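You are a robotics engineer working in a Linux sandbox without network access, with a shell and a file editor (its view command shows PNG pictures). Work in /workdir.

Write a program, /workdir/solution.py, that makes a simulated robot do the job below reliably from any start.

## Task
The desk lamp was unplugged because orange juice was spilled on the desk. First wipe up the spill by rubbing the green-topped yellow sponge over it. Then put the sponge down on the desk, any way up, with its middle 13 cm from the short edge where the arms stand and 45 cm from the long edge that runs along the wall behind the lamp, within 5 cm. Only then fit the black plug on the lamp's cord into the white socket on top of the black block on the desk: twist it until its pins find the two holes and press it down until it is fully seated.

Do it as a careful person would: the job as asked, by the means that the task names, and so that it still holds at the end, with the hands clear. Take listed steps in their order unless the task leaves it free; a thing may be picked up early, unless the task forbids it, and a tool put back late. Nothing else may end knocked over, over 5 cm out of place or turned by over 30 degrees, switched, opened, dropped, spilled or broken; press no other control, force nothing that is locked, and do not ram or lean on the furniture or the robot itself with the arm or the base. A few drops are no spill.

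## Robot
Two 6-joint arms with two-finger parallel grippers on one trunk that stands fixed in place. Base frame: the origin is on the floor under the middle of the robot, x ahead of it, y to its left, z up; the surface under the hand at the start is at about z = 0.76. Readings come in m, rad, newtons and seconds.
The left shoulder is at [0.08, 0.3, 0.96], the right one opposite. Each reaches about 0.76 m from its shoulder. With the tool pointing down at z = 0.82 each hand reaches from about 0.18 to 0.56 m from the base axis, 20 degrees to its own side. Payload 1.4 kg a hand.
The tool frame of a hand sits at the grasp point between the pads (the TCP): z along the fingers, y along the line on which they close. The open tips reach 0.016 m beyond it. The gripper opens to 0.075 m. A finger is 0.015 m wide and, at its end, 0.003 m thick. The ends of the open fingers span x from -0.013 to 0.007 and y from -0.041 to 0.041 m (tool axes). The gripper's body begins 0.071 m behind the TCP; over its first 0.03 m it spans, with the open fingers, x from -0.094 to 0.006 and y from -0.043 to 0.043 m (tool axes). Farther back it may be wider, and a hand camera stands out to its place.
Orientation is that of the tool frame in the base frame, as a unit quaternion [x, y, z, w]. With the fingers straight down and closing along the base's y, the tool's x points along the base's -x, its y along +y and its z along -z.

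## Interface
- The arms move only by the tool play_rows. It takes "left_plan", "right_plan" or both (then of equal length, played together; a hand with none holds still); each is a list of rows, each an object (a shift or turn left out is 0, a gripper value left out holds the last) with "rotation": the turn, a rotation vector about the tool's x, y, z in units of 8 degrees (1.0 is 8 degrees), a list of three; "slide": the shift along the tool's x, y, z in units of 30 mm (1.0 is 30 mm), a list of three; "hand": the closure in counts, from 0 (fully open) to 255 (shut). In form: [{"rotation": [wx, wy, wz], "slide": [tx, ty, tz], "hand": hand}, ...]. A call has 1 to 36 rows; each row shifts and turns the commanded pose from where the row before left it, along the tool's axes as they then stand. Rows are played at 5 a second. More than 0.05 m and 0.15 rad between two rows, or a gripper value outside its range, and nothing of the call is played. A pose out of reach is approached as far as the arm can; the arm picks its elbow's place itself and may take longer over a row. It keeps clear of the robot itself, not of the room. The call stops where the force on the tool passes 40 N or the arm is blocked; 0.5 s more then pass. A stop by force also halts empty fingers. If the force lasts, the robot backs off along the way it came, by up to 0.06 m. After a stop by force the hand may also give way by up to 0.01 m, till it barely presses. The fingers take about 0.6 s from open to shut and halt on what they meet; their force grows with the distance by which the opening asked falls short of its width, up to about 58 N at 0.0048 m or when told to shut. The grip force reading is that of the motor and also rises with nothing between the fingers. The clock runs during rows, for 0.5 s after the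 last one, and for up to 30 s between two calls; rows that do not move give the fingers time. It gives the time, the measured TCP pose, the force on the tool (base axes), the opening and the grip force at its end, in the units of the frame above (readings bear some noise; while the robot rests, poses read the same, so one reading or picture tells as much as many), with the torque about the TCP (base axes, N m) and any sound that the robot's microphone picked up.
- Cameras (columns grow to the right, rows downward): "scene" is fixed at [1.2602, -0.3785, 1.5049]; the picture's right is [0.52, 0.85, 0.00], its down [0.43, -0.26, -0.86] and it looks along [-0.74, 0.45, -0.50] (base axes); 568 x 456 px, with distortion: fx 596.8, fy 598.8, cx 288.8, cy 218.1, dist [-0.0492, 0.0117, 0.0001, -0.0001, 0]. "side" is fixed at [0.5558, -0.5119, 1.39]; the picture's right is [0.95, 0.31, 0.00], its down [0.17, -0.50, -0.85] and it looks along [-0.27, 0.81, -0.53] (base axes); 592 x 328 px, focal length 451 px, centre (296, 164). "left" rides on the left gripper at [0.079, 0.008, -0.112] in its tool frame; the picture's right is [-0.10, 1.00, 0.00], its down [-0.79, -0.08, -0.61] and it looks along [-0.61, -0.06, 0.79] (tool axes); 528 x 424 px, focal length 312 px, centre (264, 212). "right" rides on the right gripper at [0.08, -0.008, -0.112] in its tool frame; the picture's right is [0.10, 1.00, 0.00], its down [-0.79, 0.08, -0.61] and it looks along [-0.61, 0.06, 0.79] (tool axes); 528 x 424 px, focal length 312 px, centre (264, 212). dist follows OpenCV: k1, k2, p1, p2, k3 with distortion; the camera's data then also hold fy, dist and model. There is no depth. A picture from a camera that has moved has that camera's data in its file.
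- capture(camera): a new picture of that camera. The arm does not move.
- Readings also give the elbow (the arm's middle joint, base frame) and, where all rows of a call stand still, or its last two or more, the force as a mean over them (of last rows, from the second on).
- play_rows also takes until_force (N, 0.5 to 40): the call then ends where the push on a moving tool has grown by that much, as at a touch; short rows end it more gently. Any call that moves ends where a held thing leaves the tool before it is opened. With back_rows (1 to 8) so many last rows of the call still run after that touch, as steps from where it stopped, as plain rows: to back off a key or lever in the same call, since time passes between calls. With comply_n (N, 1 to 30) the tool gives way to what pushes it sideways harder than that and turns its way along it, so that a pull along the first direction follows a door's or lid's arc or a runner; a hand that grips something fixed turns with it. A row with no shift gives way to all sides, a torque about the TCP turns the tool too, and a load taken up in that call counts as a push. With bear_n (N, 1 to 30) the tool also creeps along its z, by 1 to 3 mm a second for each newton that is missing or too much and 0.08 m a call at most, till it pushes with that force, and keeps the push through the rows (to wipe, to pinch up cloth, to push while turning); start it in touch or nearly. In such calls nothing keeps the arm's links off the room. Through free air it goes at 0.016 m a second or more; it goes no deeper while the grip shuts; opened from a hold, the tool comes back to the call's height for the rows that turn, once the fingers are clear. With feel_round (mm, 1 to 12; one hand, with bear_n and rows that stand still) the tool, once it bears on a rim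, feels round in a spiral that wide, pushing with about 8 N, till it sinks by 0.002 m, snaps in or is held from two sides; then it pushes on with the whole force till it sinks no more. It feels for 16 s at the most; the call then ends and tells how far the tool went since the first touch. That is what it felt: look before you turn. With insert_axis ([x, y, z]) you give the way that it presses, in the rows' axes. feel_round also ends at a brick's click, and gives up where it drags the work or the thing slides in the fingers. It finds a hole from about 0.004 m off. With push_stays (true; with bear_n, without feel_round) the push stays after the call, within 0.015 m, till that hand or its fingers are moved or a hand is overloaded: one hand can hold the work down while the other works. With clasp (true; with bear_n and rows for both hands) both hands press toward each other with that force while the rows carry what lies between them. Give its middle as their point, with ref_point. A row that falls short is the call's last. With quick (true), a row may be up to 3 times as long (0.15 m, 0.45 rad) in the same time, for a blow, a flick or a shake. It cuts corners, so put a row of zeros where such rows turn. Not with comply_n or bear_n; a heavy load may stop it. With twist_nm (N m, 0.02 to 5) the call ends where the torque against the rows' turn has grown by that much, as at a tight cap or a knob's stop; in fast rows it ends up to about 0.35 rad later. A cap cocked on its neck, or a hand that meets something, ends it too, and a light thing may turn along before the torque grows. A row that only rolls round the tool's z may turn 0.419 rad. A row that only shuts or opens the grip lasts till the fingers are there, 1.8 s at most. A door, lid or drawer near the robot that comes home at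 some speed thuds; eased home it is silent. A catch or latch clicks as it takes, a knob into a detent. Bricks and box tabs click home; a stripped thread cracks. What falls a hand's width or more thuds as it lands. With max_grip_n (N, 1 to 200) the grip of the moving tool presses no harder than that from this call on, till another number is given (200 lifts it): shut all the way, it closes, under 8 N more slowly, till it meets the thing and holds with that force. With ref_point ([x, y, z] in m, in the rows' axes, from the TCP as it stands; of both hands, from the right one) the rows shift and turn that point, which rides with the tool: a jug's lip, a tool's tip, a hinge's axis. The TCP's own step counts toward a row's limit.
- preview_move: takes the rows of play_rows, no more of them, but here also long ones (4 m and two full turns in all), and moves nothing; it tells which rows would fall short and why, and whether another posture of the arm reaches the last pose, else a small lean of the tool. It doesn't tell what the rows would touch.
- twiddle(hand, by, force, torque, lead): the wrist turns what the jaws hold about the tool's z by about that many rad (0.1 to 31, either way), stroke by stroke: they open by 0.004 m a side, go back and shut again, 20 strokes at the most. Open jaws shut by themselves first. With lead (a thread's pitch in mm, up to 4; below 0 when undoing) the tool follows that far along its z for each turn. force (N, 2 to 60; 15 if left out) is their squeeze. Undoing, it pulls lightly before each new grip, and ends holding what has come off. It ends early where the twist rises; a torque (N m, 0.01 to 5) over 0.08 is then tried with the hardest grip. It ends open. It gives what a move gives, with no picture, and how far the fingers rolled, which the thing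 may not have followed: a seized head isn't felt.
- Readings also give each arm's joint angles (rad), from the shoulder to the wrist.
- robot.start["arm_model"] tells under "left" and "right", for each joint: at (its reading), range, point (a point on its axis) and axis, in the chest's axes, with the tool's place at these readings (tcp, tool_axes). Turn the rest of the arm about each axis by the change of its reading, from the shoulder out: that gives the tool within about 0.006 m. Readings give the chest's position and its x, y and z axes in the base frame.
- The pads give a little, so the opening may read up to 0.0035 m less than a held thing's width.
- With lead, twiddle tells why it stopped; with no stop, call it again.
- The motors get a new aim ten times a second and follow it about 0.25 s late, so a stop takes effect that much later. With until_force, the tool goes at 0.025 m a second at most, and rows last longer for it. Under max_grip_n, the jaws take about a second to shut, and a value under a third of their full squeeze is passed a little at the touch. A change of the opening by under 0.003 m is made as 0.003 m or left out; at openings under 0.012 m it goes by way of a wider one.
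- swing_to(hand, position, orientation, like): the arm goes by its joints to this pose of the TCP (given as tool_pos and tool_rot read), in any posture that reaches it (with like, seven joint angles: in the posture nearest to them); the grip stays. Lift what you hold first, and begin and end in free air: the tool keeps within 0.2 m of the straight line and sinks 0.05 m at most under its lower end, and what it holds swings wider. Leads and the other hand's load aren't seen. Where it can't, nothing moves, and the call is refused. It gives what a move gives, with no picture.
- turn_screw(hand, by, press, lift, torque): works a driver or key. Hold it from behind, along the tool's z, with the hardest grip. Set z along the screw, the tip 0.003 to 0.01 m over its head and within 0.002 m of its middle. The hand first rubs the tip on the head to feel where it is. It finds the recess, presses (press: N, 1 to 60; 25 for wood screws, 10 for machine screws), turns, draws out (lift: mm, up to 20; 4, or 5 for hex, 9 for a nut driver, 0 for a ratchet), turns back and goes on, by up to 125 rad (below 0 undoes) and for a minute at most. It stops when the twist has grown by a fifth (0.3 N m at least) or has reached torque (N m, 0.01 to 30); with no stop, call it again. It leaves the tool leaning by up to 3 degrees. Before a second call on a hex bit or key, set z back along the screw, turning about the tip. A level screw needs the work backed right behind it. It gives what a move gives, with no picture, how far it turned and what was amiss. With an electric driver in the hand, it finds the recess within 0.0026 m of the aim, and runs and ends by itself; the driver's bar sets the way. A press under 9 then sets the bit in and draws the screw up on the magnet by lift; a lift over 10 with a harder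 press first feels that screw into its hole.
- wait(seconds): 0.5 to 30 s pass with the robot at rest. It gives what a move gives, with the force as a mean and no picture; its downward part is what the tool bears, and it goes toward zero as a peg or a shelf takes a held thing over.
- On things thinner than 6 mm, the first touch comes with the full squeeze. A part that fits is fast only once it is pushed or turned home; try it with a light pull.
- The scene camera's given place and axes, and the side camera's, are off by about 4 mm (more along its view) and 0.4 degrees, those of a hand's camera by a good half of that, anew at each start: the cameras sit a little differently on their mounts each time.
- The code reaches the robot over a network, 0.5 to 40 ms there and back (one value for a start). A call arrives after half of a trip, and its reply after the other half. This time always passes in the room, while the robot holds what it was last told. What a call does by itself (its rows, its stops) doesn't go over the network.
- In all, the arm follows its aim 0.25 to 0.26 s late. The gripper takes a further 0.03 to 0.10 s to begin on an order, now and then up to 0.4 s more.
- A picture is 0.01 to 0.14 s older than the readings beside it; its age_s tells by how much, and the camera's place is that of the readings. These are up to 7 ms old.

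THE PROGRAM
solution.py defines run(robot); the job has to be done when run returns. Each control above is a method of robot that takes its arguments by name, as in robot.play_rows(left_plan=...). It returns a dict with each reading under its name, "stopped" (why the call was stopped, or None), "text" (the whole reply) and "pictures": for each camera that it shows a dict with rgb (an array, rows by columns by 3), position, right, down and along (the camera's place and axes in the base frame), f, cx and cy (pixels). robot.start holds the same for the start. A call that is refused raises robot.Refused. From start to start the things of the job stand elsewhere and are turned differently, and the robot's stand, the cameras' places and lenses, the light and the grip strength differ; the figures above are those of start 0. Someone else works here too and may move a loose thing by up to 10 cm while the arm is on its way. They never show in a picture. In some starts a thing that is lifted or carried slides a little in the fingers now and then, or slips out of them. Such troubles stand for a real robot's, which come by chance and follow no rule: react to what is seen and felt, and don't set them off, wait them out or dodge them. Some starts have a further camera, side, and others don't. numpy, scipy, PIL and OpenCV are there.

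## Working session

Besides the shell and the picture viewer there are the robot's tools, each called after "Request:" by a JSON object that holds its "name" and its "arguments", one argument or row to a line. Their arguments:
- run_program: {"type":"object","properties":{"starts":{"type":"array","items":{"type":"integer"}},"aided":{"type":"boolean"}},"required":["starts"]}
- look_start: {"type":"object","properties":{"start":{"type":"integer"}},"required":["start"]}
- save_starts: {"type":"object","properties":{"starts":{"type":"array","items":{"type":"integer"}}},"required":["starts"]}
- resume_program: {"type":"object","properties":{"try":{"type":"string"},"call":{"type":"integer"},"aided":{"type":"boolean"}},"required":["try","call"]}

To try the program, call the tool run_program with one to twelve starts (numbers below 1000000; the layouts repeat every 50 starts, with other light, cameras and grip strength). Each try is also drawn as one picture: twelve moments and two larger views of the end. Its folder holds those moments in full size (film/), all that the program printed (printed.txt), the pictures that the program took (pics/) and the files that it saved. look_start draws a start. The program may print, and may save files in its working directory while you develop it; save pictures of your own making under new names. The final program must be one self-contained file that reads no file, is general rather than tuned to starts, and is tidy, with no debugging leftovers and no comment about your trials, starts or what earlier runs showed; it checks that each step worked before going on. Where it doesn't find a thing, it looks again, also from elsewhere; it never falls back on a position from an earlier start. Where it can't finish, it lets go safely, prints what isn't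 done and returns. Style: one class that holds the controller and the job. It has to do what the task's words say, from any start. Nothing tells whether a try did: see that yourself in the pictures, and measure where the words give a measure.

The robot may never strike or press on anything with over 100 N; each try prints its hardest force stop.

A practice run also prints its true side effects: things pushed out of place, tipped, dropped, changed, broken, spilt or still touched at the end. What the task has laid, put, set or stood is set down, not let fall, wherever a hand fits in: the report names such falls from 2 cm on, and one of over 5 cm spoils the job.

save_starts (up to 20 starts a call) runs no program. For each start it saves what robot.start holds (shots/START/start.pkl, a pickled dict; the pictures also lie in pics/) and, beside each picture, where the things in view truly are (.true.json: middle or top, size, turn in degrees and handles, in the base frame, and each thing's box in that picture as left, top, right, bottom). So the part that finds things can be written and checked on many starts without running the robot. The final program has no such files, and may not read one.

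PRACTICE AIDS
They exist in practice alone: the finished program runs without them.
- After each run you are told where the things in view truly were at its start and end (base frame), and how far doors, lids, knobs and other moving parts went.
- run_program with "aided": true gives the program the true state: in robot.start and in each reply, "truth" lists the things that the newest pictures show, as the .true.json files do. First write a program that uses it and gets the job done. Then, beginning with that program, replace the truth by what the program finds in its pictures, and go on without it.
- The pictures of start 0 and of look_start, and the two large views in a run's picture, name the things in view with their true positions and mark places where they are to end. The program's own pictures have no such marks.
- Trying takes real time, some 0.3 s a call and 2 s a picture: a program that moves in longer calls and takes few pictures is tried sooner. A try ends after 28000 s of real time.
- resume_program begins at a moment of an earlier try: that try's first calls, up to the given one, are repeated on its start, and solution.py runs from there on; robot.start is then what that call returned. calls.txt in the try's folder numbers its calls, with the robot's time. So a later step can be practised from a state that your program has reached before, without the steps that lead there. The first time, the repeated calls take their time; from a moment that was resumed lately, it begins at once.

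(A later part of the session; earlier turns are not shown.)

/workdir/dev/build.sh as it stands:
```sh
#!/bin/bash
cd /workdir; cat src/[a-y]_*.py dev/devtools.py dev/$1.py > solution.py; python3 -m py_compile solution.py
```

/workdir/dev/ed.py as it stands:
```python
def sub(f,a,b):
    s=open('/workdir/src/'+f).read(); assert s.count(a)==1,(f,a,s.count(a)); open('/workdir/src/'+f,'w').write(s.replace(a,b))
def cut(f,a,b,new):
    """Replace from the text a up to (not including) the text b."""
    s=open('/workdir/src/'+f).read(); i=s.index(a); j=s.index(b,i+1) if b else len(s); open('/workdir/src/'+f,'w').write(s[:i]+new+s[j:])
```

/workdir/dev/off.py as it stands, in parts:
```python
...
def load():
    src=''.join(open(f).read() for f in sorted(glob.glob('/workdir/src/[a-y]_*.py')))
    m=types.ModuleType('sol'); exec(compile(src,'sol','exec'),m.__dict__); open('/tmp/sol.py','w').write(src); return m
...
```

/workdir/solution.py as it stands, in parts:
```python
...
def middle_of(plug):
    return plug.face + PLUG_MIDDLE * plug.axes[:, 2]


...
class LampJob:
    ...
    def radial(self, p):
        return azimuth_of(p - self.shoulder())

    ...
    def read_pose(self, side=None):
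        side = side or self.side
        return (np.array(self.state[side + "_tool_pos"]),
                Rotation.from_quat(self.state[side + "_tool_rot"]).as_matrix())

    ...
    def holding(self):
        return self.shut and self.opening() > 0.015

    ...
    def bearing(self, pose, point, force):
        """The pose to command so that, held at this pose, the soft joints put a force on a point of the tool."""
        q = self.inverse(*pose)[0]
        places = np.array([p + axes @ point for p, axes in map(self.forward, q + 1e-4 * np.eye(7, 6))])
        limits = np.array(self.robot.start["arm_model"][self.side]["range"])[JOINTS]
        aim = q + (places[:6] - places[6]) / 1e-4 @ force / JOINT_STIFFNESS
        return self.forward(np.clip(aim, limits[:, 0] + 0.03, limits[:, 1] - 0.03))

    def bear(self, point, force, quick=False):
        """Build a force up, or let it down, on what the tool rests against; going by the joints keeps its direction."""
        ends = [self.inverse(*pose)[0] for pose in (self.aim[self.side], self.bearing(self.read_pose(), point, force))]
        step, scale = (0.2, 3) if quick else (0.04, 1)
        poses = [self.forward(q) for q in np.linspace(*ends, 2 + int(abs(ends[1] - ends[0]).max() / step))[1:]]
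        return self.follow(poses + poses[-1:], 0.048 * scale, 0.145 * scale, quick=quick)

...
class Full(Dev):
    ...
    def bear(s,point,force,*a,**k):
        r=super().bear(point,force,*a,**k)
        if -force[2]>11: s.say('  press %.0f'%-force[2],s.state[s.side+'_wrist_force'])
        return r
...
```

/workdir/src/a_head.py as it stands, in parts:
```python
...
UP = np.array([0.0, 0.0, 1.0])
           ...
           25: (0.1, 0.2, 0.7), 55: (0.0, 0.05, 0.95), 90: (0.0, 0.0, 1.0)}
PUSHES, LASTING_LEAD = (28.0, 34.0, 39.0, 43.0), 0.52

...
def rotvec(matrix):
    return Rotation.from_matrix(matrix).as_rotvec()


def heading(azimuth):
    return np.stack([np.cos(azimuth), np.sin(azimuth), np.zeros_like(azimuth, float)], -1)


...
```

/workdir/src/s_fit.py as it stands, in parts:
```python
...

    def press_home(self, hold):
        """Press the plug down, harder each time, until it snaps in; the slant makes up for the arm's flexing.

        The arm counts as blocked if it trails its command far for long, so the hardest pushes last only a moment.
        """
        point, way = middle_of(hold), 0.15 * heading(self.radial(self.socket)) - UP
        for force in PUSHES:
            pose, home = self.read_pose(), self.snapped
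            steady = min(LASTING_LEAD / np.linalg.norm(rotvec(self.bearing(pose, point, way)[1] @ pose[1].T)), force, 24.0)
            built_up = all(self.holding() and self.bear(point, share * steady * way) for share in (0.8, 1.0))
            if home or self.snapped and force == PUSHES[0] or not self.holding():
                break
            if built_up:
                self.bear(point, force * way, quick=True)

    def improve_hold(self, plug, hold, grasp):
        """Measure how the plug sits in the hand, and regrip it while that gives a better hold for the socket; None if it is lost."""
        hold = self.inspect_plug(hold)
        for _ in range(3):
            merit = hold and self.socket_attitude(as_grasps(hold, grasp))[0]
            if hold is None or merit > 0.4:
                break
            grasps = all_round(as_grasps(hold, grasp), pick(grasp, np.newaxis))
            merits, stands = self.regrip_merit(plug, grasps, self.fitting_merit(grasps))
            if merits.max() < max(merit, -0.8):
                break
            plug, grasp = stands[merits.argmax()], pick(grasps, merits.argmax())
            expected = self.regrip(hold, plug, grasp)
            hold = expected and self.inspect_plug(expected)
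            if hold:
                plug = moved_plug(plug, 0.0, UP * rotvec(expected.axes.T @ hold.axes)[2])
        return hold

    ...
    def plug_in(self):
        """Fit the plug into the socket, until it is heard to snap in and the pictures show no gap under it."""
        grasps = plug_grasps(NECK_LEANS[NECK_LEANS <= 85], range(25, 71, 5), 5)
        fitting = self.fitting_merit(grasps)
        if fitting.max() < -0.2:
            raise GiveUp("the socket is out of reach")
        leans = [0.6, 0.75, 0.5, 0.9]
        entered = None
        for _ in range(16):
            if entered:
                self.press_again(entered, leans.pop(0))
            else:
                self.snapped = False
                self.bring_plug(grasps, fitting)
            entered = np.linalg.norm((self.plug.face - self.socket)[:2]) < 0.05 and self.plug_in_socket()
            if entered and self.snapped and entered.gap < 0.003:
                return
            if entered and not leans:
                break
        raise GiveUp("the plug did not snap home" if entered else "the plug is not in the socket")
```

```bash
cd /workdir && cat /tmp/t91.py; cat /tmp/t92.py; cat dev/full.py; cat dev/rep.py; cat dev/devtools.py
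```

```text
import sys; sys.path.insert(0,'/workdir/dev')
from off import *
S=load(); rows=[]
for f in sorted(glob.glob('/workdir/runs/04[4-8]_*/log.pkl')):
    start,log,cal=pickle.load(open(f,'rb')); d=S.LampJob(Fake(start)); prev=None
    for i,(n,k,r) in enumerate(log):
        if n!='play_rows': continue
        side=d.side='left' if 'left_plan' in k else 'right'; d.state=r; p,A=d.aim[side]
        for row in k[side+'_plan']: p,A=p+A@np.array(row['slide'])*0.03,A@S.rot(np.array(row['rotation'])*np.radians(8))
        bad=r['stopped'] or 'out of reach' in r['text']; d.aim[side]=d.read_pose() if bad else (p,A)
        t=[t for t in r.get('truth') or [] if t['name']=='lamp plug']
        if 'quick' in k and t and 0.81<t[0]['centre'][2]<0.827 and r[side+'_grip_width']<0.03 and r[side+'_grip_width']>0.02:
            t=t[0]; cur=dict(run=f.split('/')[-2],i=i+1,q=d.read_joints(),aim=d.inverse(*d.aim[side])[0],qi=d.inverse(*d.read_pose())[0],p=d.read_pose()[0],A=d.read_pose()[1],F=d.force(),M=np.array(r[side+'_ft_torque']),z=(t['centre'][2]+sum(t['foot_top_z']))/3,bad=bool(bad),quick=k['quick'],sh=d.shoulder())
            if prev and prev['i']==i: rows.append((prev,cur))
            prev=cur
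pickle.dump(rows,open('/tmp/bear.pkl','wb')); print(len(rows))
import sys; sys.path.insert(0,'/workdir/dev')
from off import *
from scipy.optimize import least_squares
np.set_printoptions(precision=3,suppress=True,linewidth=220)
S=load(); rows=pickle.load(open('/tmp/bear.pkl','rb'))
def plane(c):
    out=S.unit((c['p']-c['sh'])*[1,1,0]); q=c['q']; an=np.array([q[1],q[1]+q[2]-S.FOREARM_KINK]); L=np.array([S.UPPER_ARM,S.FOREARM])
    o=np.vstack([[0.02,0],[0.02,0]+np.cumsum(np.c_[L*np.sin(an),L*np.cos(an)],0)]); t=np.array([(c['p']-c['sh'])@out,c['p'][2]-c['sh'][2]])
    J=np.c_[(t-o)[:,1],-(t-o)[:,0]].T; F=-np.array([c['F']@out,c['F'][2]]); return t,J,F,J.T@F-c['M']@np.cross(S.UP,out)
X=[];Y=[];T=[];D=[]
for a,b in rows:
    ta,Ja,Fa,Ta=plane(a); tb,Jb,Fb,Tb=plane(b)
    if abs(b['q'][4]-1.57)<0.35 and not b['bad']: T.append(Tb); D.append((b['aim']-b['qi'])[1:4])
    if abs(a['z']-b['z'])<0.0008 and abs(b['q'][4]-1.57)<0.35: X.append(np.c_[(Ja+Jb)/2*(Tb-Ta),Fb-Fa]); Y.append(tb-ta)
T,D=np.array(T),np.array(D); print('K',(T*D).sum(0)/(D*D).sum(0),'res',(T-D*(T*D).sum(0)/(D*D).sum(0)).std(0))
X,Y=np.vstack(X),np.concatenate(Y)
for cols in ([0,1,2,3],[0,1,2],[0,2],[0],[2],[1,2]):
    f=least_squares(lambda c:(X[:,cols]@c-Y*1000),np.zeros(len(cols)),loss='soft_l1'); print(cols,f.x,'res',np.median(abs(f.fun.reshape(-1,2)),0),len(Y))
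for a,b in rows:
    if a['run'] in('047_start8','046_start7') and (298<b['i']<312 or 128<b['i']<140): print(b['i'],b['bad'],b['q'][1:4],'dq',(b['q']-a['q'])[1:4],'F',plane(b)[2].round(),'tau',plane(b)[3].round(1),(plane(b)[0]*1000).round(1))
print()
out=[]
for a,b in rows:
    if b['quick']:
        f=[l.split()[2] for l in open('/workdir/runs/%s/trace.txt'%b['run']) if l.split()[:2]==[str(b['i']),'press']]
        f=float(f[0]); t,J,F,Tq=plane(a); tau=J.T@np.array([0.15*f,-f]); lean=lambda c:np.degrees(np.arccos(-c['A'][2,2]))
        why=[l for l in open('/workdir/runs/%s/trace.txt'%b['run']) if l.split()[:2]==[str(b['i']),'!']]; why=' '.join(w for w in ('blocked','force','snap') if why and w in why[0])
        out.append((tau[2],'%s f%.0f tau %s lean %.0f%+.1f yaw %.0f gap %.1f>%.1f %s'%(b['run'][1:3]+'_'+b['run'][9:],f,tau.round(1),lean(a),lean(b)-lean(a),np.degrees(a['q'][4])-90,a['z']*1000-815.5,b['z']*1000-815.5,why if b['bad'] else why+' got %s'%plane(b)[3].round(1))))
for _,l in sorted(out): print(l)
class Full(Dev):
    def find_plug(s):
        p=super().find_plug(); t=s.thing('lamp plug'); a=p.axes
        s.say('plug',p.face*1000,'tilt %.0f pins %.0f match %.2f sure %.2f n%d'%(np.degrees(np.arccos(min(a[2,2],1))),np.degrees(azimuth_of(a[:,0]))%180,p.match,p.sure,len(p.faces)),t and (t['centre'],t.get('yaw'),t.get('tilt'))); return p
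    def plan_shift(s,*a):
        r=super().plan_shift(*a); s.say('shift %.2f'%r[0],r[2].face*1000,'tilt %.0f'%np.degrees(np.arccos(min(r[2].axes[2,2],1)))); return r
    def take_plug(s,plug,g):
        s.say('take',g.neck,'%.0f'%np.degrees(g.lean),'merit %.2f/c%.1f'%(s.pick_merit(plug,pick(g,np.newaxis))[0],cord_trouble(plug,pick(g,np.newaxis))[0])); s.note(plug=vars(plug),grasp=vars(g))
        h=super().take_plug(plug,g); s.show('took' if h else 'MISSED'); 
        if h: s.note(hold=vars(h))
        return h
    def inspect_plug(s,hold):
        h=super().inspect_plug(hold)
        if h: s.say('inspect',(h.face-hold.face)*1000,np.degrees(rotvec(hold.axes.T@h.axes)),'%.2f'%h.match); s.note(hold={k:v for k,v in vars(h).items() if k!='view'})
        else: s.show('LOST')
        return h
    def sight(s,hold):
        r=super().sight(hold); s.show('sight off %s slip %d track %s'%((tips_of(s.plug)-s.socket)*1000,r[0] is not hold,(r[1]-s.socket)*1000 if r[1] is not s.socket else 0)); return r
    def bear(s,point,force,*a,**k):
        r=super().bear(point,force,*a,**k)
        if -force[2]>11: s.say('  press %.0f'%-force[2],s.state[s.side+'_wrist_force'])
        return r
    def set_plug_down(s,*a): r=super().set_plug_down(*a); s.show('laid'); return r
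    def regrip(s,hold,stand,g):
        r=super().regrip(hold,stand,g); s.show('regrip %s expect %.0f'%(bool(r),np.degrees(azimuth_of(stand.axes[:,0]))%180))
        if r: s.note(hold=vars(r))
        return r
    def socket_attitude(s,g):
        r=super().socket_attitude(g); s.say('attitude %.2f tilt %.0f'%(r[0],np.degrees(np.arccos(min(r[1][2,2],1))))); return r
    def plug_in_socket(s):
        p=super().plug_in_socket(); s.show('gap %s'%(p and '%.1f match %.2f'%(p.gap*1000,p.match))); return p
    def find_sponge(s,g):
        v=super().find_sponge(g); t=s.thing('sponge'); s.say('sponge',s.sponge.middle*1000,'%.0f'%np.degrees(s.sponge.yaw),t and (t['centre'],t.get('yaw'),t.get('tilt'))); return v
    def take_sponge(s,e):
        h=super().take_sponge(e); s.show('took sponge','sponge'); return h
    def wipe(s,*a):
        r=super().wipe(*a); s.show('wiped %s'%r,'sponge'); return r
    def put_sponge_down(s,h): super().put_sponge_down(h); s.show('put goal %s'%(s.sponge_goal()*1000),'sponge')
    def look_for_juice(s,*a):
        j=super().look_for_juice(*a); s.say('juice %.1f cm2'%(len(j)*0.04),j.mean(0)*1000 if len(j) else ''); return j
    def clean_up(s):
        if not SKIP_WIPE: super().clean_up()
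SKIP_WIPE=False
def run(robot):
    d=Full(robot)
    try: d.run()
    finally: d.save()
import sys,glob,re
# rep.py RUN [starts...] : compact traces
run=sys.argv[1]; want=sys.argv[2:]
for r in sorted(glob.glob(f'/workdir/runs/{run}_start*'),key=lambda r:int(r.split('start')[1])):
    n=r.split('start')[1]; L=open(r+'/trace.txt').read().split('\n') if glob.glob(r+'/trace.txt') else []
    if n in want:
        print('==',n); print('\n'.join(re.sub(r'\s+',' ',l).replace(', None','').replace('[ ','[')[:175] for l in L))
    elif not want:
        out=[]
        for l in L:
            w=l.split()
            if len(w)<2: continue
            k=w[1]
            if k=='!': out.append('snap' if 'snap' in l else 'thud' if 'thud' in l else '!reach' if 'reach' in l else '!blocked' if 'blocked' in l else '!force' if 'force' in l else '!'+l[-50:])
            elif k=='juice': out.append('J'+w[2])
            elif k=='wiped': out.append('W' if w[2]=='True' else 'wipe-lost')
            elif k=='plug': out.append('P(t%s m%s)'%(re.search(r'tilt (\S+)',l)[1],re.search(r'match (\S+)',l)[1]))
            elif k=='take': out.append('take(%s%s %s)'%('' if w[2]=='True' else 'ring',w[3],w[5]))
            elif k=='sight': out.append('s(%s%s)'%(','.join('%.0f'%float(x) for x in re.search(r'off \[(.*?)\]',l)[1].split()),' slip' if 'slip 1' in l else ''))
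            elif k=='regrip': out.append('RG'+w[2][0])
            elif k=='attitude': out.append('a'+w[2])
            elif k=='press': out.append('p'+w[2])
            elif k=='gap': out.append('gap'+w[2])
            elif k=='shift': out.append('shift'+w[2])
            elif k=='took' and w[2]=='sponge': out.append('S')
            elif k in('MISSED','LOST','laid','put','PIVOT'): out.append(k)
        print(n,':',' '.join(out),'| calls',L[-2].split()[0] if len(L)>1 else '')

import pickle, time
np.set_printoptions(precision=1,suppress=True,linewidth=200,floatmode='fixed')
class Tap:
    """Records every reply, for offline replay."""
    def __init__(s,robot): s.robot=robot; s.start=robot.start; s.Refused=robot.Refused; s.log=[]; s.truth=robot.start.get('truth')
    def __getattr__(s,name):
        def call(**k):
            r=getattr(s.robot,name)(**k); s.log.append((name,k,r)); s.truth=r.get('truth') or s.truth
            if r.get('stopped') or 'out of reach' in r['text'] or 'heard' in r['text']:
                s.say('  !',(r.get('stopped') or '')[:70],[l[:60] for l in r['text'].split('\n') if 'reach' in l or 'heard' in l])
            return r
        return call
    def say(s,*a):
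        open('trace.txt','a').write('%3d '%len(s.log)+' '.join(str(x) for x in a)+'\n')
class Dev(LampJob):
    def __init__(s,robot): super().__init__(Tap(robot)); s.say=s.robot.say
    def show(s,tag='',what='lamp plug'):
        r=s.state; k=s.side; p,R=s.pose(); t=s.thing(what)
        s.say(tag,'p',p*1000,'az %.0f lean %.0f'%(np.degrees(azimuth_of(R[:,1]))-90,np.degrees(np.arccos(-R[2,2]))),'F',r[k+'_wrist_force'],'w',r[k+'_grip_width'],t and (t['centre'],t.get('yaw'),t.get('tilt')))
    def thing(s,n):
        for t in s.robot.truth or []:
            if t['name']==n: return t
    def note(s,**k): s.robot.log.append(('note',k,s.state))
    def save(s): pickle.dump((s.robot.start,s.robot.log,dict(joint_error=s.joint_error,camera_error=s.camera_error,socket=s.socket,desk_azimuth=s.desk_azimuth,corner=s.corner,bulky=s.bulky,sponge=s.sponge)),open('log.pkl','wb'))
def prep(d):
    V=list(d.first_views.values()); sp=sponge_candidates(V)[0][0]
    C=[c for c,_ in socket_candidates(V) if np.linalg.norm(c-sp)<0.45]
    d.choose_arm(C[0]); d.find_socket(C); d.find_sponge(sp); d.find_corner(); d.map_desk()
def resumed(robot,run,upto):
    """Dev only: a job object with the calibration and commanded poses of an earlier run."""
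    start,log,cal=pickle.load(open('/workdir/runs/%s/log.pkl'%run,'rb'))
    now=robot.start
    class R:
        def __init__(s): s.start=start; s.Refused=robot.Refused
        def __getattr__(s,n): return getattr(robot,n)
    d=Dev(R()); vars(d).update(cal); d.notes=[]; n=0
    d.side=min(SIDES,key=lambda side:np.linalg.norm(d.socket-d.shoulder(side)))
    for name,k,r in log:
        if name=='note': d.notes.append(k); continue
        n+=1
        if n>upto: break
        if name=='play_rows':
            d.state=r
            for side in SIDES:
                p,A=d.aim[side]
                for row in k.get(side+'_plan',[]):
                    p,A=p+A@np.array(row['slide'])*0.03,A@rot(np.array(row['rotation'])*np.radians(8))
                d.aim[side]=(p,A)
                if side+'_plan' in k and (r['stopped'] or 'out of reach' in r['text']): d.aim[side]=d.read_pose(side)
    d.robot.truth=now.get('truth')
    return d
```

```bash
cd /workdir && cat src/r_plug.py src/p_sponge.py
```

```text
    # --------------------------------------------------------- finding the plug

    def measure_plug(self, guess, floor):
        """Picture a place from several sides and fit the plug that rests there; None if there is none."""
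        views, raised, plug = [], floor > DESK_Z, None
        for swing, lean, height in ((-40, 20, 0.92), (40, 20, 0.92), (0, 45, 0.9), (-35, 50, 0.89), (35, 50, 0.89)):
            views += filter(None, [self.look_from(guess, swing, lean, height + 0.02 * raised)])
            if len(views) < 2:
                continue
            if not raised:
                points = level_grid([guess[0], guess[1], floor], 0.05, 0.003)
                guess = plug_candidates([*map(self.over_desk, views)], points, self.room_distance(points + 0.02 * UP) > 0.004, 1)[0][0]
            starts = search_plug(views, guess, 0.036 if raised else 0.015, floor) + [plug] * (plug is not None)
            fits = [fit_plug(views, start, [0.01] * 3 + [0.3] * 3 + [0.0004], play=0.0012) for start in starts]
            plug = max(fits, key=lambda fit: fit.match)
            roll_plug(views, plug, lambda pins: -abs(pins[:, 2]))
            resting = abs(plug.face[2] - floor - rest_height(plug.axes)) < 0.008
            if len(views) >= 3 and (plug.match < 0.42 or plug.match > 0.62 and plug.sure > 0.4 and resting):
                break
        if len(views) < 2 or plug.match < 0.5:
            return None
        plug.cord = trace_cord(views, plug, self.desk_axes()[0])
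        return plug

    def over_desk(self, view):
        """The part of a view that has the desk behind it, and not the socket."""
        along, across = self.desk_axes()
        pixels = np.moveaxis(np.indices(view.clear.shape)[::-1], 0, -1)[::4, ::4] + 1.5
        points = on_plane(view, pixels, DESK_Z) - self.corner
        keep = (points @ along > 0.003) & (points @ across < -0.003)
        for z in (DESK_Z, SOCKET_Z - 0.01):
            keep &= self.block_distance(on_plane(view, pixels, z)) > 0.002
        return Record(**{**vars(view), "clear": view.clear * cv2.resize(keep.astype(np.float32), view.clear.shape[::-1])})

    def plug_spots(self, views):
        """Places on the desk where the views show something like the plug, best first."""
        along, across = self.desk_axes()
        points = level_grid(self.corner + 0.3 * (along - across), 0.29, 0.004, self.desk_azimuth)
        allowed = (self.room_distance(points + 0.02 * UP) > 0.004) & (np.linalg.norm(points - self.socket, axis=-1) < 0.36)
        parts = [self.over_desk(view) for view in views]
        spots = plug_candidates(parts, points, allowed, 5)
        spots += [(spot, value - 0.15) for spot, value in plug_candidates(parts[:1], points, allowed, 3)
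                  if min(np.linalg.norm(spot - other) for other, _ in spots) > 0.012]
        spots = [(spot, value + 0.15 * search_plug(views[:1], spot, 0.015, DESK_Z)[0].score) for spot, value in spots]
        return sorted(spots, key=lambda spot: -spot[1])

    def plug_guesses(self):
        """Places where the plug may rest, each with the height of what it rests on."""
        along, across = self.desk_axes()
        if self.plug is not None and self.block_distance(middle_of(self.plug) * [1, 1, 0] + DESK_Z * UP) > 0.01:
            yield np.r_[middle_of(self.plug)[:2], DESK_Z + 0.026], DESK_Z
        for swing, target in ((0, -0.14 * across), (35, -0.04 * across), (-35, -0.2 * across)):
            views = [*filter(None, [self.look_from(self.socket - 0.05 * along + target, swing, 0, 0.99)]), *self.fresh_views()]
            white, weight = gather(views, level_grid(self.socket, 0.036, 0.002, self.desk_azimuth), whiteness)
            if white.sum() < 0.8 * weight.sum() and self.plug is not None:
                yield self.socket + 0.02 * UP, SOCKET_Z
            for guess, _ in self.plug_spots(views)[:2]:
                yield guess, DESK_Z

    def find_plug(self):
        for guess, floor in self.plug_guesses():
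            plug = self.measure_plug(guess, floor)
            if plug:
                self.plug = plug
                return plug
        raise GiveUp("the plug was not found")

    def plug_in_socket(self):
        """The plug if it stands in the socket, with the gap that is left under its face; else None."""
        views = [*filter(None, (self.look_from(self.socket + 0.01 * UP, swing, 60, 0.87) for swing in (25, -10)))]
        seen = [*filter(None, (measure_gap(view, self.socket, self.desk_azimuth) for view in views))]
        if not seen:
            return None
        plug = max(seen, key=lambda plug: plug.match)
        plug.gap, plug.faces = np.mean([each.gap for each in seen]), [plug.face] * len(views)
        plug.cord = trace_cord(views, plug, self.desk_axes()[0])
        return plug if plug.match > 0.42 and plug.gap < PIN_LENGTH - 0.003 else None

    # ---------------------------------------------------------- moving the plug

    def refit_plug(self, plug, span):
        """The plug's pose by one more picture from close by, or None if it is no longer there."""
        view = self.look()
        shifts = [np.zeros(3)] + [span * sign * view.axes[:, k] for k in (0, 1) for sign in (-1, 1)]
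        fits = [fit_plug([view], moved_plug(plug, shift), [0.002] * 3 + [0.03] * 3 + [0.0001], expected=plug) for shift in shifts]
        fit = max(fits, key=lambda fit: fit.score)
        if fit.match > 0.4:
            return Record(**{**vars(plug), **vars(fit)})
        body = project(view, plug.face + np.outer(np.linspace(0.004, 0.034, 8), plug.axes[:, 2]))
        return plug if sample(wood_of(view), body).mean() < 0.2 else None

    def take_plug(self, plug, grasp):
        """Close the fingers on the plug; give its pose in the tool's frame, or None."""
        p, axes = tool_at(plug.face, plug.axes, grasp)
        self.travel(p - APPROACH * axes[:, 2], axes, opening=grasp.opening, within=0.004)
        self.lead, back = np.zeros(6), -0.012 * axes[:, 2]
        for short in (0.02, 0.0, 0.0, None):
            plug = self.refit_plug(plug, 0.003)
            if plug is None:
                break
            p, axes = tool_at(plug.face, plug.axes, grasp)
            if np.linalg.norm((p - self.pose()[0]) @ axes / [0.002, 0.004, 0.003]) < (3 if short is None else 1):
                self.grip(0.0, max_grip_n=200)
                if abs(self.opening() - grasp.width) > 0.005:
                    break
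                p, axes = self.pose()
                hold = Record(face=(plug.face - p) @ axes, axes=axes.T @ plug.axes, swell=0.4 * plug.swell)
                return moved_plug(hold, -middle_of(hold) * [0, 1, 0])
            if short is None or not self.approach(p - short * axes[:, 2], axes, [back], 0.002) and self.state["stopped"]:
                break
        self.let_go(grasp.opening)
        return None

    @staticmethod
    def carrying(hold, face, axes):
        """Where the tool has to be for the plug that it holds to have this pose."""
        tool = axes @ hold.axes.T
        return face - tool @ hold.face, tool

    def held(self, hold):
        """The pose of the plug in the hand, in the base frame."""
        p, axes = self.pose()
        return Record(face=p + axes @ hold.face, axes=axes @ hold.axes)

    def carry_plug(self, hold, p, axes):
        """Take the plug to a pose of the tool; tell whether it is still in the hand.

        It is carried low, except from the lamp's side, where its cord has to be lifted over the small things there.
        """
        beyond = (middle_of(self.held(hold)) - self.socket) @ self.desk_axes()[0] > 0.03
        arrived = self.travel(p, axes, DESK_Z + (0.16 if beyond else 0.06), PLUG_BALLS, step=0.02) and self.rest(1)
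        self.plug = self.held(hold)
        return arrived and self.holding()

    def inspect_plug(self, hold):
        """Measure how the plug sits in the hand, with the bare desk behind it; None if it is lost."""
        along, across = self.desk_axes()
        p = self.socket - 0.06 * along - 0.13 * across + 0.03 * UP
        leans = np.radians(np.arange(0, 61, 5))
        axes = leaning(self.radial(p), leans)
        axes = axes[np.minimum(self.margin(p, axes), 0.2).argmax()]
        if not self.carry_plug(hold, p, axes):
            return None
        return fit_held_plug([self.look()], hold, np.radians(range(-90, 90, 15)))

    def set_plug_down(self, hold, p, axes):
        """Lower the held plug onto the desk, with the tool at this pose; tell whether it is still in the hand."""
        if self.carry_plug(hold, p + 0.015 * UP, axes):
            self.lead = np.zeros(6)
            self.approach(p + 0.004 * UP, axes, [0.011 * UP], 0.003)
            self.follow([(self.aim[self.side][0] - 0.006 * UP, self.aim[self.side][1])] * 2, 0.004)
            self.plug = self.held(hold)
        return self.holding()

    def regrip(self, hold, stand, grasp):
        """Stand the plug up and loosen the fingers, so that its cord turns it in them; give its likely new seat, or None."""
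        if not self.set_plug_down(hold, *tool_at(stand.face, stand.axes, grasp)):
            return None
        self.play([self.aim[self.side]], grasp.width + 0.008)
        self.grip(0.0)
        seat = Record(face=-grasp.p @ grasp.axes, axes=grasp.axes.T, swell=hold.swell)
        return seat if abs(self.opening() - grasp.width) < 0.005 else None

    # -------------------------------------------------------- sponge and spill

    def find_sponge(self, guess):
        """Look for the sponge where it was last thought to be, then wherever the other cameras show it."""
        for attempt, swing in enumerate((0, -40, 30, 0, -40, 30)):
            view = self.look_from([guess[0], guess[1], DESK_Z], swing, 0, 0.99 if attempt % 3 == 0 else 0.96)
            sponge = view and fit_sponge(view, guess, 0.13)
            if sponge:
                self.sponge = sponge
                return view
            guess = sponge_candidates([*filter(None, [view]), *self.fresh_views()])[attempt // 4][0]
        raise GiveUp("the sponge was not found")

    def sponge_goal(self):
        along, across = self.desk_axes()
        return self.corner + GOAL_FROM_SHORT_EDGE * along - GOAL_FROM_LONG_EDGE * across + UP * SPONGE_SIZE[2] / 2

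    def best_azimuth(self, places, lean, near):
        """The azimuth in which the hand, holding the sponge, best reaches all of these places, and its merit."""
        azimuths = self.radial(places[0]) + np.radians(np.arange(-90, 91, 10))
        axes = leaning(azimuths, lean)[:, None]
        merit = np.minimum(self.margin(places, axes) / 0.25, self.clearance(places, axes, 0.05, False, True) / 0.015)
        merit = np.minimum(merit.min(1), 1.0) - 0.05 * abs(wrap(azimuths - near)) - 0.1 * abs(azimuths - azimuths[9])
        return azimuths[merit.argmax()], merit.max()

    def plan_sponge(self, errands):
        """The pose in which to take the sponge by its long sides so that the hand also reaches these places."""
        plans = []
        for flip, lean, shift in product((0.0, np.pi), np.radians(np.arange(0, 51, 5)), (0.0, 0.012)):
            azimuth = self.sponge.yaw + flip
            axes = leaning(azimuth, lean)
            offset = UP * (0.016 * np.cos(lean) - 0.005) - heading(azimuth) * (0.01 * np.sin(lean) + shift)
            way = self.sponge.middle + offset + np.outer([0.0, 1.0], 0.02 * UP - 0.05 * axes[:, 2])
            merits = [self.margin(way, axes).min() / 0.2, self.clearance(way, axes, FULL_OPENING, False, True).min() / 0.012]
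            for place in errands:
                nearer = np.r_[place[:2], way[0, 2]] - heading(self.radial(place)) * (0.01 * np.sin(lean) + shift)
                merits.append(self.best_azimuth(nearer[None], lean, self.radial(place))[1])
            plans.append((min(*merits, 1.0) + 0.2 * min(merits[0], 1.0) - 0.15 * abs(lean - 0.45) - 8 * shift, flip, lean, offset))
        _, flip, lean, offset = max(plans, key=lambda plan: plan[0])
        return Record(azimuth=self.sponge.yaw + flip, lean=lean, offset=offset)

    def take_sponge(self, errands):
        """Pick the sponge up; tell how it sits in the hand."""
        for attempt in range(6):
            if attempt:
                self.find_sponge(self.sponge.middle)
            plan = self.plan_sponge(errands)
            axes = leaning(plan.azimuth, plan.lean)
            self.travel(self.sponge.middle + plan.offset + 0.02 * UP - 0.05 * axes[:, 2], axes, opening=FULL_OPENING, within=0.005)
            seen = fit_sponge(self.look(), self.sponge.middle, 0.05) or attempt > 1 and self.sponge
            if not seen or np.linalg.norm(seen.middle - self.sponge.middle) > 0.02:
                continue
            turn = wrap(seen.yaw - plan.azimuth, np.pi)
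            self.sponge, axes, self.lead = seen, rot(UP * turn) @ axes, np.zeros(6)
            p = seen.middle + rot(UP * turn) @ plan.offset
            if self.approach(p + 0.018 * UP - 0.022 * axes[:, 2], axes, [0.005 * UP - 0.01 * axes[:, 2]], 0.003):
                seen = fit_sponge(self.look(), seen.middle, 0.03)
                if seen is not None and np.linalg.norm(seen.middle - self.sponge.middle) > 0.008:
                    continue
                if self.approach(p, axes, [], 0.004):
                    self.grip(0.0, max_grip_n=SPONGE_GRIP)
                    if 0.02 < self.opening() < 0.064:
                        p, axes = self.pose()
                        return Record(lean=plan.lean, middle=axes.T @ (self.sponge.middle - p) * [1, 0, 1])
            self.let_go(back=0.04 * UP)
        raise GiveUp("the sponge could not be picked up")

    def bring_sponge(self, hold, middle, axes):
        """Carry the sponge low over the desk and lower it onto a place; tell whether it is still in the hand."""
        p = middle - axes @ hold.middle
        arrived = self.travel(p + 0.012 * UP, axes, p[2] + 0.018, SPONGE_BALLS, step=0.02)
        self.sponge.middle = np.r_[(self.pose()[0] + self.pose()[1] @ hold.middle)[:2], middle[2]]
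        return arrived and self.follow([self.bearing(self.as_read(p, axes), hold.middle, -2 * UP)] * 2, 0.008) and self.holding()

    def wipe(self, hold, juice, force):
        """Rub the sponge to and fro over the juice; tell whether it stayed in the hand.

        It is lifted from lane to lane, since a leaning hand that pushes it ahead wedges it against the desk.
        """
        middle = np.r_[(juice.min(0) + juice.max(0))[:2] / 2, DESK_Z + SPONGE_SIZE[2] / 2]
        around = middle + 0.04 * heading(np.arange(4) * np.pi / 2)
        azimuth, _ = self.best_azimuth(around, hold.lean, azimuth_of(self.pose()[1][:, 1]) - np.pi / 2)
        axes, frame = leaning(azimuth, hold.lean), rot(UP * azimuth)
        local = (juice - middle) @ frame
        centre, half = (local.max(0) + local.min(0)) / 2, np.maximum(np.ptp(local, axis=0) / 2, 0.025) + [-0.005, 0.02, 0.0]
        lanes = [[self.free_for_sponge(hold, middle + frame @ (centre + half * [lane, side, 0]), middle, azimuth)
                  for side in (-0.9, 1.25, 1.25, -1)] for lane in (1, 0, -1, 0.5, -0.5)]
        if not self.bring_sponge(hold, lanes[0][0], axes):
            return False
        depth = 0.0
        for lane in lanes:
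            poses = [self.bearing(self.as_read(stop - axes @ hold.middle - depth * UP, axes), hold.middle, -0.5 * force * UP)
                     for stop in lane]
            self.follow([(p + 0.02 * UP, tool) for p, tool in (self.aim[self.side], poses[0], poses[0])] + poses, 0.015)
            self.sponge.middle = np.r_[(self.pose()[0] + self.pose()[1] @ hold.middle)[:2], middle[2]]
            if self.state["stopped"] or not self.holding():
                return False
            depth += np.clip(0.0005 * (force - self.force()[2]), -0.002, 0.002)
        return True

    def free_for_sponge(self, hold, stop, middle, azimuth):
        """The place nearest to the end of a stroke that the arm reaches with the sponge clear of the block and the plug."""
        axes = leaning(azimuth, hold.lean)
        for share in np.linspace(1, 0, 11):
            place = middle + share * (stop - middle)
            rim = sponge_corners(place, azimuth)[::2]
            rim = np.vstack([rim, (rim[:, None] + rim[None]).reshape(-1, 3) / 2])
            beside_plug = self.plug is None or box_distance(middle_of(self.plug), place, azimuth, SPONGE_SIZE * [0.5, 0.5, 9]) > 0.025
            if beside_plug and self.room_distance(rim, sponge=False).min() > 0.006 and self.margin(place - axes @ hold.middle, axes) > 0.05:
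                break
        return place

    def put_sponge_down(self, hold):
        """Set the sponge down where it belongs and let go of it."""
        goal = self.sponge_goal()
        azimuth, _ = self.best_azimuth(goal[None], hold.lean, azimuth_of(self.pose()[1][:, 1]) - np.pi / 2)
        self.bring_sponge(hold, goal, leaning(azimuth, hold.lean))

    def look_for_juice(self, place, half, spill=None, wipes=0):
        """The points of the desk round a place that are wet; after wiping, what is left near the spill."""
        along, across = self.desk_axes()
        points = level_grid([place[0], place[1], DESK_Z], half, 0.002, self.desk_azimuth)
        close = [*filter(None, (self.look_from([place[0], place[1], DESK_Z], swing, 0, 0.99) for swing in (-25, 25)))]
        views = close + self.fresh_views()
        allowed = ((points - self.corner) @ along > 0.008) & (self.room_distance(points, sponge=False) > 0.008)
        if spill is None:
            return find_juice(views, points, allowed, self.sponge, 0.0004)
        allowed &= cKDTree(spill).query(points)[0] < 0.035
        juice = find_juice(views, points, allowed, self.sponge, 0.00012 * wipes ** 2)
        if len(close) < 2:
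            return juice
        return np.vstack([juice, find_drops(close, points, allowed & (self.room_distance(points) > 0.035), 0.025 + 0.015 * wipes)])

    def clean_up(self):
        """Wipe until the desk looks dry, and leave the sponge in its place."""
        along, across = self.desk_axes()
        for place in (self.sponge.middle, self.socket - 0.1 * along - 0.2 * across, self.socket - 0.3 * across):
            juice = self.look_for_juice(place, 0.2)
            if len(juice):
                break
        else:
            raise GiveUp("the spill was not found")
        spill, wipes = juice, 0
        for _ in range(8):
            hold = self.take_sponge([self.sponge_goal(), juice.mean(0)] if len(juice) else [self.sponge_goal()])
            if len(juice) == 0 or self.wipe(hold, juice, 7.0 + 1.5 * wipes):
                wipes += len(juice) > 0
                self.put_sponge_down(hold)
            self.let_go(back=0.04 * UP)
            self.find_sponge(self.sponge.middle)
            if len(juice) and wipes:
                juice = self.look_for_juice(spill.mean(0), 0.13, spill, wipes)
            if len(juice) == 0 and np.linalg.norm(self.sponge.middle - self.sponge_goal()) < 0.025:
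                return
        raise GiveUp("juice is left on the desk" if len(juice) else "the sponge is not in its place")
```

```bash
cd /workdir && python3 /tmp/t92.py | tail -n +10 | cut -c1-120 | tail -90
```

```text
303 False [ 1.213  0.951 -0.239] dq [ 0.002  0.021 -0.002] F [-10.  -8.] tau [7.2 6.  3.2] [ 713.9 -118.2]
304 False [ 1.21   0.976 -0.264] dq [-0.003  0.025 -0.025] F [-14. -11.] tau [9.5 8.1 4.1] [ 711.8 -122.7]
305 True [ 1.182  1.112 -0.492] dq [-0.028  0.136 -0.228] F [13.  0.] tau [-1.4 -2.7 -1.2] [ 711.3 -114.9]
306 False [ 1.192  1.056 -0.391] dq [ 0.01  -0.056  0.101] F [-14.  -6.] tau [5.8 5.7 2.9] [ 711.6 -118.6]
307 False [ 1.197  1.011 -0.304] dq [ 0.005 -0.045  0.087] F [-12.  -9.] tau [7.8 6.8 3.5] [ 710.5 -121.6]

48_87 f28 tau [14.7  8.   1.2] lean 39-0.4 yaw 30 gap 2.8>1.5  got [16.4  9.7  2.3]
48_82 f28 tau [14.9  8.5  1.9] lean 35-1.1 yaw 5 gap 5.5>4.5  got [13.2  7.2  1.5]
48_82 f34 tau [18.  10.2  2.2] lean 34-1.5 yaw 5 gap 2.5>0.2 snap got [16.2  9.7  2.5]
44_36 f28 tau [11.9  7.3  2.3] lean 53-1.2 yaw 42 gap 4.5>0.5 snap got [10.7  7.3  2.4]
44_26 f28 tau [14.8  8.4  2.4] lean 53-1.4 yaw 40 gap 3.8>0.2 snap got [13.1  7.4  2.1]
44_38 f28 tau [12.   7.5  2.4] lean 42-1.3 yaw 17 gap 5.2>0.2 snap got [10.4  7.2  2.8]
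44_24 f28 tau [12.   7.4  2.5] lean 55-1.2 yaw 43 gap 4.5>0.5 snap got [10.3  7.1  2.7]
44_25 f28 tau [12.1  7.6  2.5] lean 43-1.2 yaw -18 gap 3.5>0.5 snap got [11.   7.4  2.7]
44_27 f28 tau [14.9  8.4  2.8] lean 60+1.1 yaw 46 gap 4.2>0.2 force snap
44_33 f28 tau [14.8  8.6  2.9] lean 59-0.9 yaw 45 gap 4.5>0.5 snap got [12.7  7.9  2.9]
46_47 f28 tau [11.9  7.9  3.2] lean 53-0.7 yaw 30 gap 10.5>10.5  got [9.2 7.3 3.1]
44_34 f28 tau [12.   8.   3.4] lean 48-1.6 yaw -1 gap 4.5>0.5 snap got [10.2  7.6  3.4]
44_42 f28 tau [13.3  7.5  3.4] lean 75-1.2 yaw 62 gap 4.5>0.5 snap got [11.8  7.8  3.4]
47_44 f28 tau [11.9  8.1  3.6] lean 50-0.9 yaw 2 gap 3.8>0.5 snap got [9.9 8.7 4.1]
44_28 f28 tau [17.5 10.3  3.6] lean 50+2.9 yaw 1 gap 4.5>0.2 blocked snap
45_43 f28 tau [17.4 10.3  3.6] lean 51+1.8 yaw 3 gap 4.5>0.5 blocked snap
48_94 f28 tau [12.   8.1  3.6] lean 51-0.9 yaw 4 gap 4.5>4.2  got [9.8 8.2 4. ]
45_43 f28 tau [17.4 10.3  3.7] lean 51+3.7 yaw 2 gap 0.2>0.5 blocked
46_11 f28 tau [17.3 10.   3.7] lean 69-1.2 yaw 50 gap 4.5>0.2 snap got [15.4  9.   3.5]
48_93 f28 tau [17.4 10.3  3.7] lean 53+2.1 yaw -12 gap 4.5>0.2 blocked snap
44_35 f28 tau [13.4  8.7  3.8] lean 52-1.4 yaw 5 gap 5.5>4.8  got [11.6  8.4  3.8]
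44_41 f28 tau [14.6  9.1  3.8] lean 56-0.9 yaw 23 gap 7.8>6.2  got [12.8  8.7  3.8]
47_15 f28 tau [13.3  8.7  3.9] lean 53-1.2 yaw -0 gap 4.5>0.5 snap got [11.7  9.5  4.5]
46_47 f34 tau [14.5  9.5  3.9] lean 53-0.9 yaw 30 gap 8.5>8.2  got [12.2 10.1  4.5]
47_22 f28 tau [17.4 10.4  4. ] lean 59+2.8 yaw -26 gap 4.5>0.2 blocked snap
45_31 f28 tau [17.4 10.4  4. ] lean 55+3.3 yaw 12 gap 3.8>2.5 blocked
47_29 f28 tau [13.3  8.3  4. ] lean 55-1.2 yaw -8 gap 3.5>1.2 snap got [11.3  7.   3.7]
47_31 f28 tau [17.1 10.3  4.2] lean 57+3.7 yaw -7 gap 4.5>0.5 blocked snap
48_54 f28 tau [17.3 10.2  4.4] lean 68+3.1 yaw 35 gap 4.5>3.8 blocked
48_80 f28 tau [17.6 10.4  4.5] lean 70+2.9 yaw 39 gap 4.5>2.5 blocked
46_47 f39 tau [16.6 10.9  4.5] lean 53+2.9 yaw 30 gap 7.5>7.5 blocked
44_35 f34 tau [16.3 10.5  4.6] lean 52+1.6 yaw 5 gap 4.8>2.5 blocked
44_41 f34 tau [17.7 10.9  4.7] lean 57+3.8 yaw 24 gap 4.8>4.5 blocked
46_47 f43 tau [18.3 11.7  4.9] lean 53+3.4 yaw 31 gap 4.5>0.5 force snap
47_8 f28 tau [18.9 11.6  4.9] lean 65+6.5 yaw -5 gap 9.5>9.5 blocked
45_7 f28 tau [19.2 11.7  5. ] lean 66+4.0 yaw -13 gap 4.2>0.5 blocked snap
45_31 f34 tau [21.1 12.6  5. ] lean 57+4.7 yaw 12 gap 0.5>0.2 blocked
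47_8 f28 tau [18.7 11.4  5. ] lean 66+4.8 yaw -2 gap 4.5>1.5 blocked
47_7 f28 tau [19.2 11.8  5.1] lean 67+3.8 yaw -7 gap 4.5>0.5 blocked snap
46_16 f28 tau [17.2 10.3  5.1] lean 73+3.6 yaw 30 gap 2.5>0.2 blocked snap
44_35 f39 tau [18.6 11.9  5.1] lean 51+2.7 yaw 5 gap 2.2>0.5 blocked snap
45_43 f28 tau [17.2 10.4  5.1] lean 69+5.5 yaw -15 gap 10.5>10.5 blocked
46_7 f28 tau [19.3 11.9  5.2] lean 68+1.8 yaw 6 gap 9.5>4.5 blocked
46_7 f28 tau [19.3 11.9  5.3] lean 70+9.1 yaw 6 gap 4.5>2.8 blocked
46_7 f28 tau [19.2 11.7  5.3] lean 70+6.5 yaw 6 gap 1.5>0.5 blocked snap
48_54 f34 tau [20.9 12.4  5.5] lean 68+4.0 yaw 33 gap 2.5>0.5 blocked snap
44_41 f39 tau [20.3 12.5  5.5] lean 58+3.2 yaw 24 gap 4.2>1.2 blocked snap
45_31 f34 tau [21.1 12.7  5.5] lean 61+6.8 yaw 12 gap 0.2>0.5 blocked
48_80 f34 tau [21.3 12.6  5.6] lean 71+4.3 yaw 38 gap 2.5>0.8 blocked snap
46_7 f34 tau [23.3 14.3  6.5] lean 70+6.2 yaw 6 gap 4.5>4.5 blocked
47_8 f34 tau [22.9 14.   6.5] lean 70+6.9 yaw -4 gap 6.8>6.8 force
45_43 f34 tau [21.1 12.8  7. ] lean 76+0.7 yaw -11 gap 8.5>8.5 force
45_43 f39 tau [23.9 14.4  7.9] lean 75+0.8 yaw -10 gap 8.2>8.2 blocked
46_7 f39 tau [26.7 16.3  7.9] lean 75+4.4 yaw 6 gap 4.5>4.5 force
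46_7 f39 tau [26.9 16.5  8.2] lean 77+1.0 yaw 5 gap 2.8>2.2 blocked
46_7 f43 tau [29.4 18.   9. ] lean 77+1.8 yaw 5 gap 4.5>4.5 force
45_43 f43 tau [26.6 16.   9.4] lean 81-0.1 yaw -7 gap 8.2>8.2 force
```

```bash
cd /workdir && python3 - <<'E'
import pickle,glob,re,collections
c=collections.Counter()
for f in glob.glob('runs/04[678]_*/log.pkl'):
    s,log,cal=pickle.load(open(f,'rb'))
    for n,k,r in log:
        if n!='note' and r.get('stopped'): c[re.sub(r'[-\d.]+','#',r['stopped'])]+=1
for k,v in c.most_common(): print(v,k)
E
```

```text
12 stopped in row # (left hand): the arm was blocked; the commanded pose is now the measured one
7 stopped in row # (right hand): the arm was blocked; the commanded pose is now the measured one
7 stopped in row # (right hand): the force on the tool passed its limit at # N (the readings are from after the stop); the commanded pose is now the measured one
5 stopped in row # (left hand): the held thing left the tool; the commanded pose is now the measured one
5 stopped in row # (left hand): the force on the tool passed its limit at # N (the readings are from after the stop); the commanded pose is now the measured one
```

```bash
cd /workdir && cp -r src /tmp/src_bak8 && grep -h -B1 "force on the tool" runs/04[678]_*/trace.txt | cut -c1-150; grep -c "force on the tool" runs/04[678]_*/trace.txt | grep -v ':0'
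```

```text
222   press 23 [-0.9, 0.5, 21.4]
223   ! stopped in row 3 (left hand): the force on the tool passed its limit a ['heard: snap']
--
128   press 19 [-1.7, 0.0, 17.4]
129   ! stopped in row 3 (left hand): the force on the tool passed its limit a ['heard: snap']
--
129   press 14 [28.9, 4.3, 6.4]
130   ! stopped in row 2 (right hand): the force on the tool passed its limit  []
--
132   press 14 [24.8, 3.5, 8.4]
133   ! stopped in row 2 (right hand): the force on the tool passed its limit  []
133   press 39 [-35.9, -6.6, 11.4]
135   ! stopped in row 1 (right hand): the force on the tool passed its limit  []
--
171   press 15 [31.1, 5.2, 3.7]
172   ! stopped in row 2 (right hand): the force on the tool passed its limit  []
--
174   press 15 [24.2, 4.4, 5.6]
175   ! stopped in row 2 (right hand): the force on the tool passed its limit  []
--
209   press 12 [33.2, 6.6, 5.2]
210   ! stopped in row 2 (right hand): the force on the tool passed its limit  []
--
214   press 12 [31.6, 5.4, 7.4]
215   ! stopped in row 3 (right hand): the force on the tool passed its limit  []
--
304   press 15 [14.5, -0.5, 11.3]
305   ! stopped in row 3 (left hand): the force on the tool passed its limit a []
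--
307   press 15 [12.1, 0.5, 9.0]
308   ! stopped in row 4 (left hand): the force on the tool passed its limit a []
308   press 39 [-0.6, -0.3, 11.9]
309   ! stopped in row 1 (left hand): the force on the tool passed its limit a []
runs/046_start47/trace.txt:1
runs/046_start48/trace.txt:1
runs/046_start7/trace.txt:7
runs/047_start8/trace.txt:3
```

```bash
cd /workdir && python3 - <<'E'
import sys; sys.path.insert(0,'dev')
from ed import *
cut('s_fit.py','    def press_home(self, hold):','    def improve_hold','''    def press_home(self, hold):
        """Press the plug down, harder each time, until it snaps in or the hand begins to tip on it.

        The slant makes up for the arm's flexing. The arm counts as blocked if it trails its command far for long,
        so the hardest pushes last only a moment.
        """
        point, way, leans = middle_of(hold), 0.15 * heading(self.radial(self.socket)) - UP, []
        for force in PUSHES:
            pose, home = self.read_pose(), self.snapped
            lead = np.linalg.norm(rotvec(self.bearing(pose, point, way)[1] @ pose[1].T))
            steady = min(LASTING_LEAD / lead, force, 24.0)
            built_up = all(self.holding() and self.bear(point, share * steady * way) for share in (0.8, 1.0))
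            leans.append(np.arccos(-self.read_pose()[1][2, 2]))
            if home or self.snapped and len(leans) == 1 or not self.holding() or leans[-1] > leans[0] + 0.07:
                break
            if built_up:
                self.bear(point, min(BRIEF_LEAD / lead, force) * way, quick=True)
            if "force" in (self.state["stopped"] or ""):
                break

''')
sub('a_head.py','PUSHES, LASTING_LEAD = (28.0, 34.0, 39.0, 43.0), 0.52','''# The pushes on the plug (N), and how far (rad) the command may lead the soft joints to get them.
PUSHES, LASTING_LEAD, BRIEF_LEAD = (28.0, 34.0, 39.0, 43.0), 0.52, 1.0''')
sub('s_fit.py','leans = [0.6, 0.75, 0.5, 0.9]','leans = [0.6, 0.75, 0.5, 0.9, 0.6, 0.75]')
E
sed -n '/def press_home/,/def improve_hold/p' src/s_fit.py; bash dev/build.sh full; python3 -c "import ast;ast.parse(open('solution.py').read())"
```

```text
    def press_home(self, hold):
        """Press the plug down, harder each time, until it snaps in or the hand begins to tip on it.

        The slant makes up for the arm's flexing. The arm counts as blocked if it trails its command far for long,
        so the hardest pushes last only a moment.
        """
        point, way, leans = middle_of(hold), 0.15 * heading(self.radial(self.socket)) - UP, []
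        for force in PUSHES:
            pose, home = self.read_pose(), self.snapped
            lead = np.linalg.norm(rotvec(self.bearing(pose, point, way)[1] @ pose[1].T))
            steady = min(LASTING_LEAD / lead, force, 24.0)
            built_up = all(self.holding() and self.bear(point, share * steady * way) for share in (0.8, 1.0))
            leans.append(np.arccos(-self.read_pose()[1][2, 2]))
            if home or self.snapped and len(leans) == 1 or not self.holding() or leans[-1] > leans[0] + 0.07:
                break
            if built_up:
                self.bear(point, min(BRIEF_LEAD / lead, force) * way, quick=True)
            if "force" in (self.state["stopped"] or ""):
                break

    def improve_hold(self, plug, hold, grasp):
```

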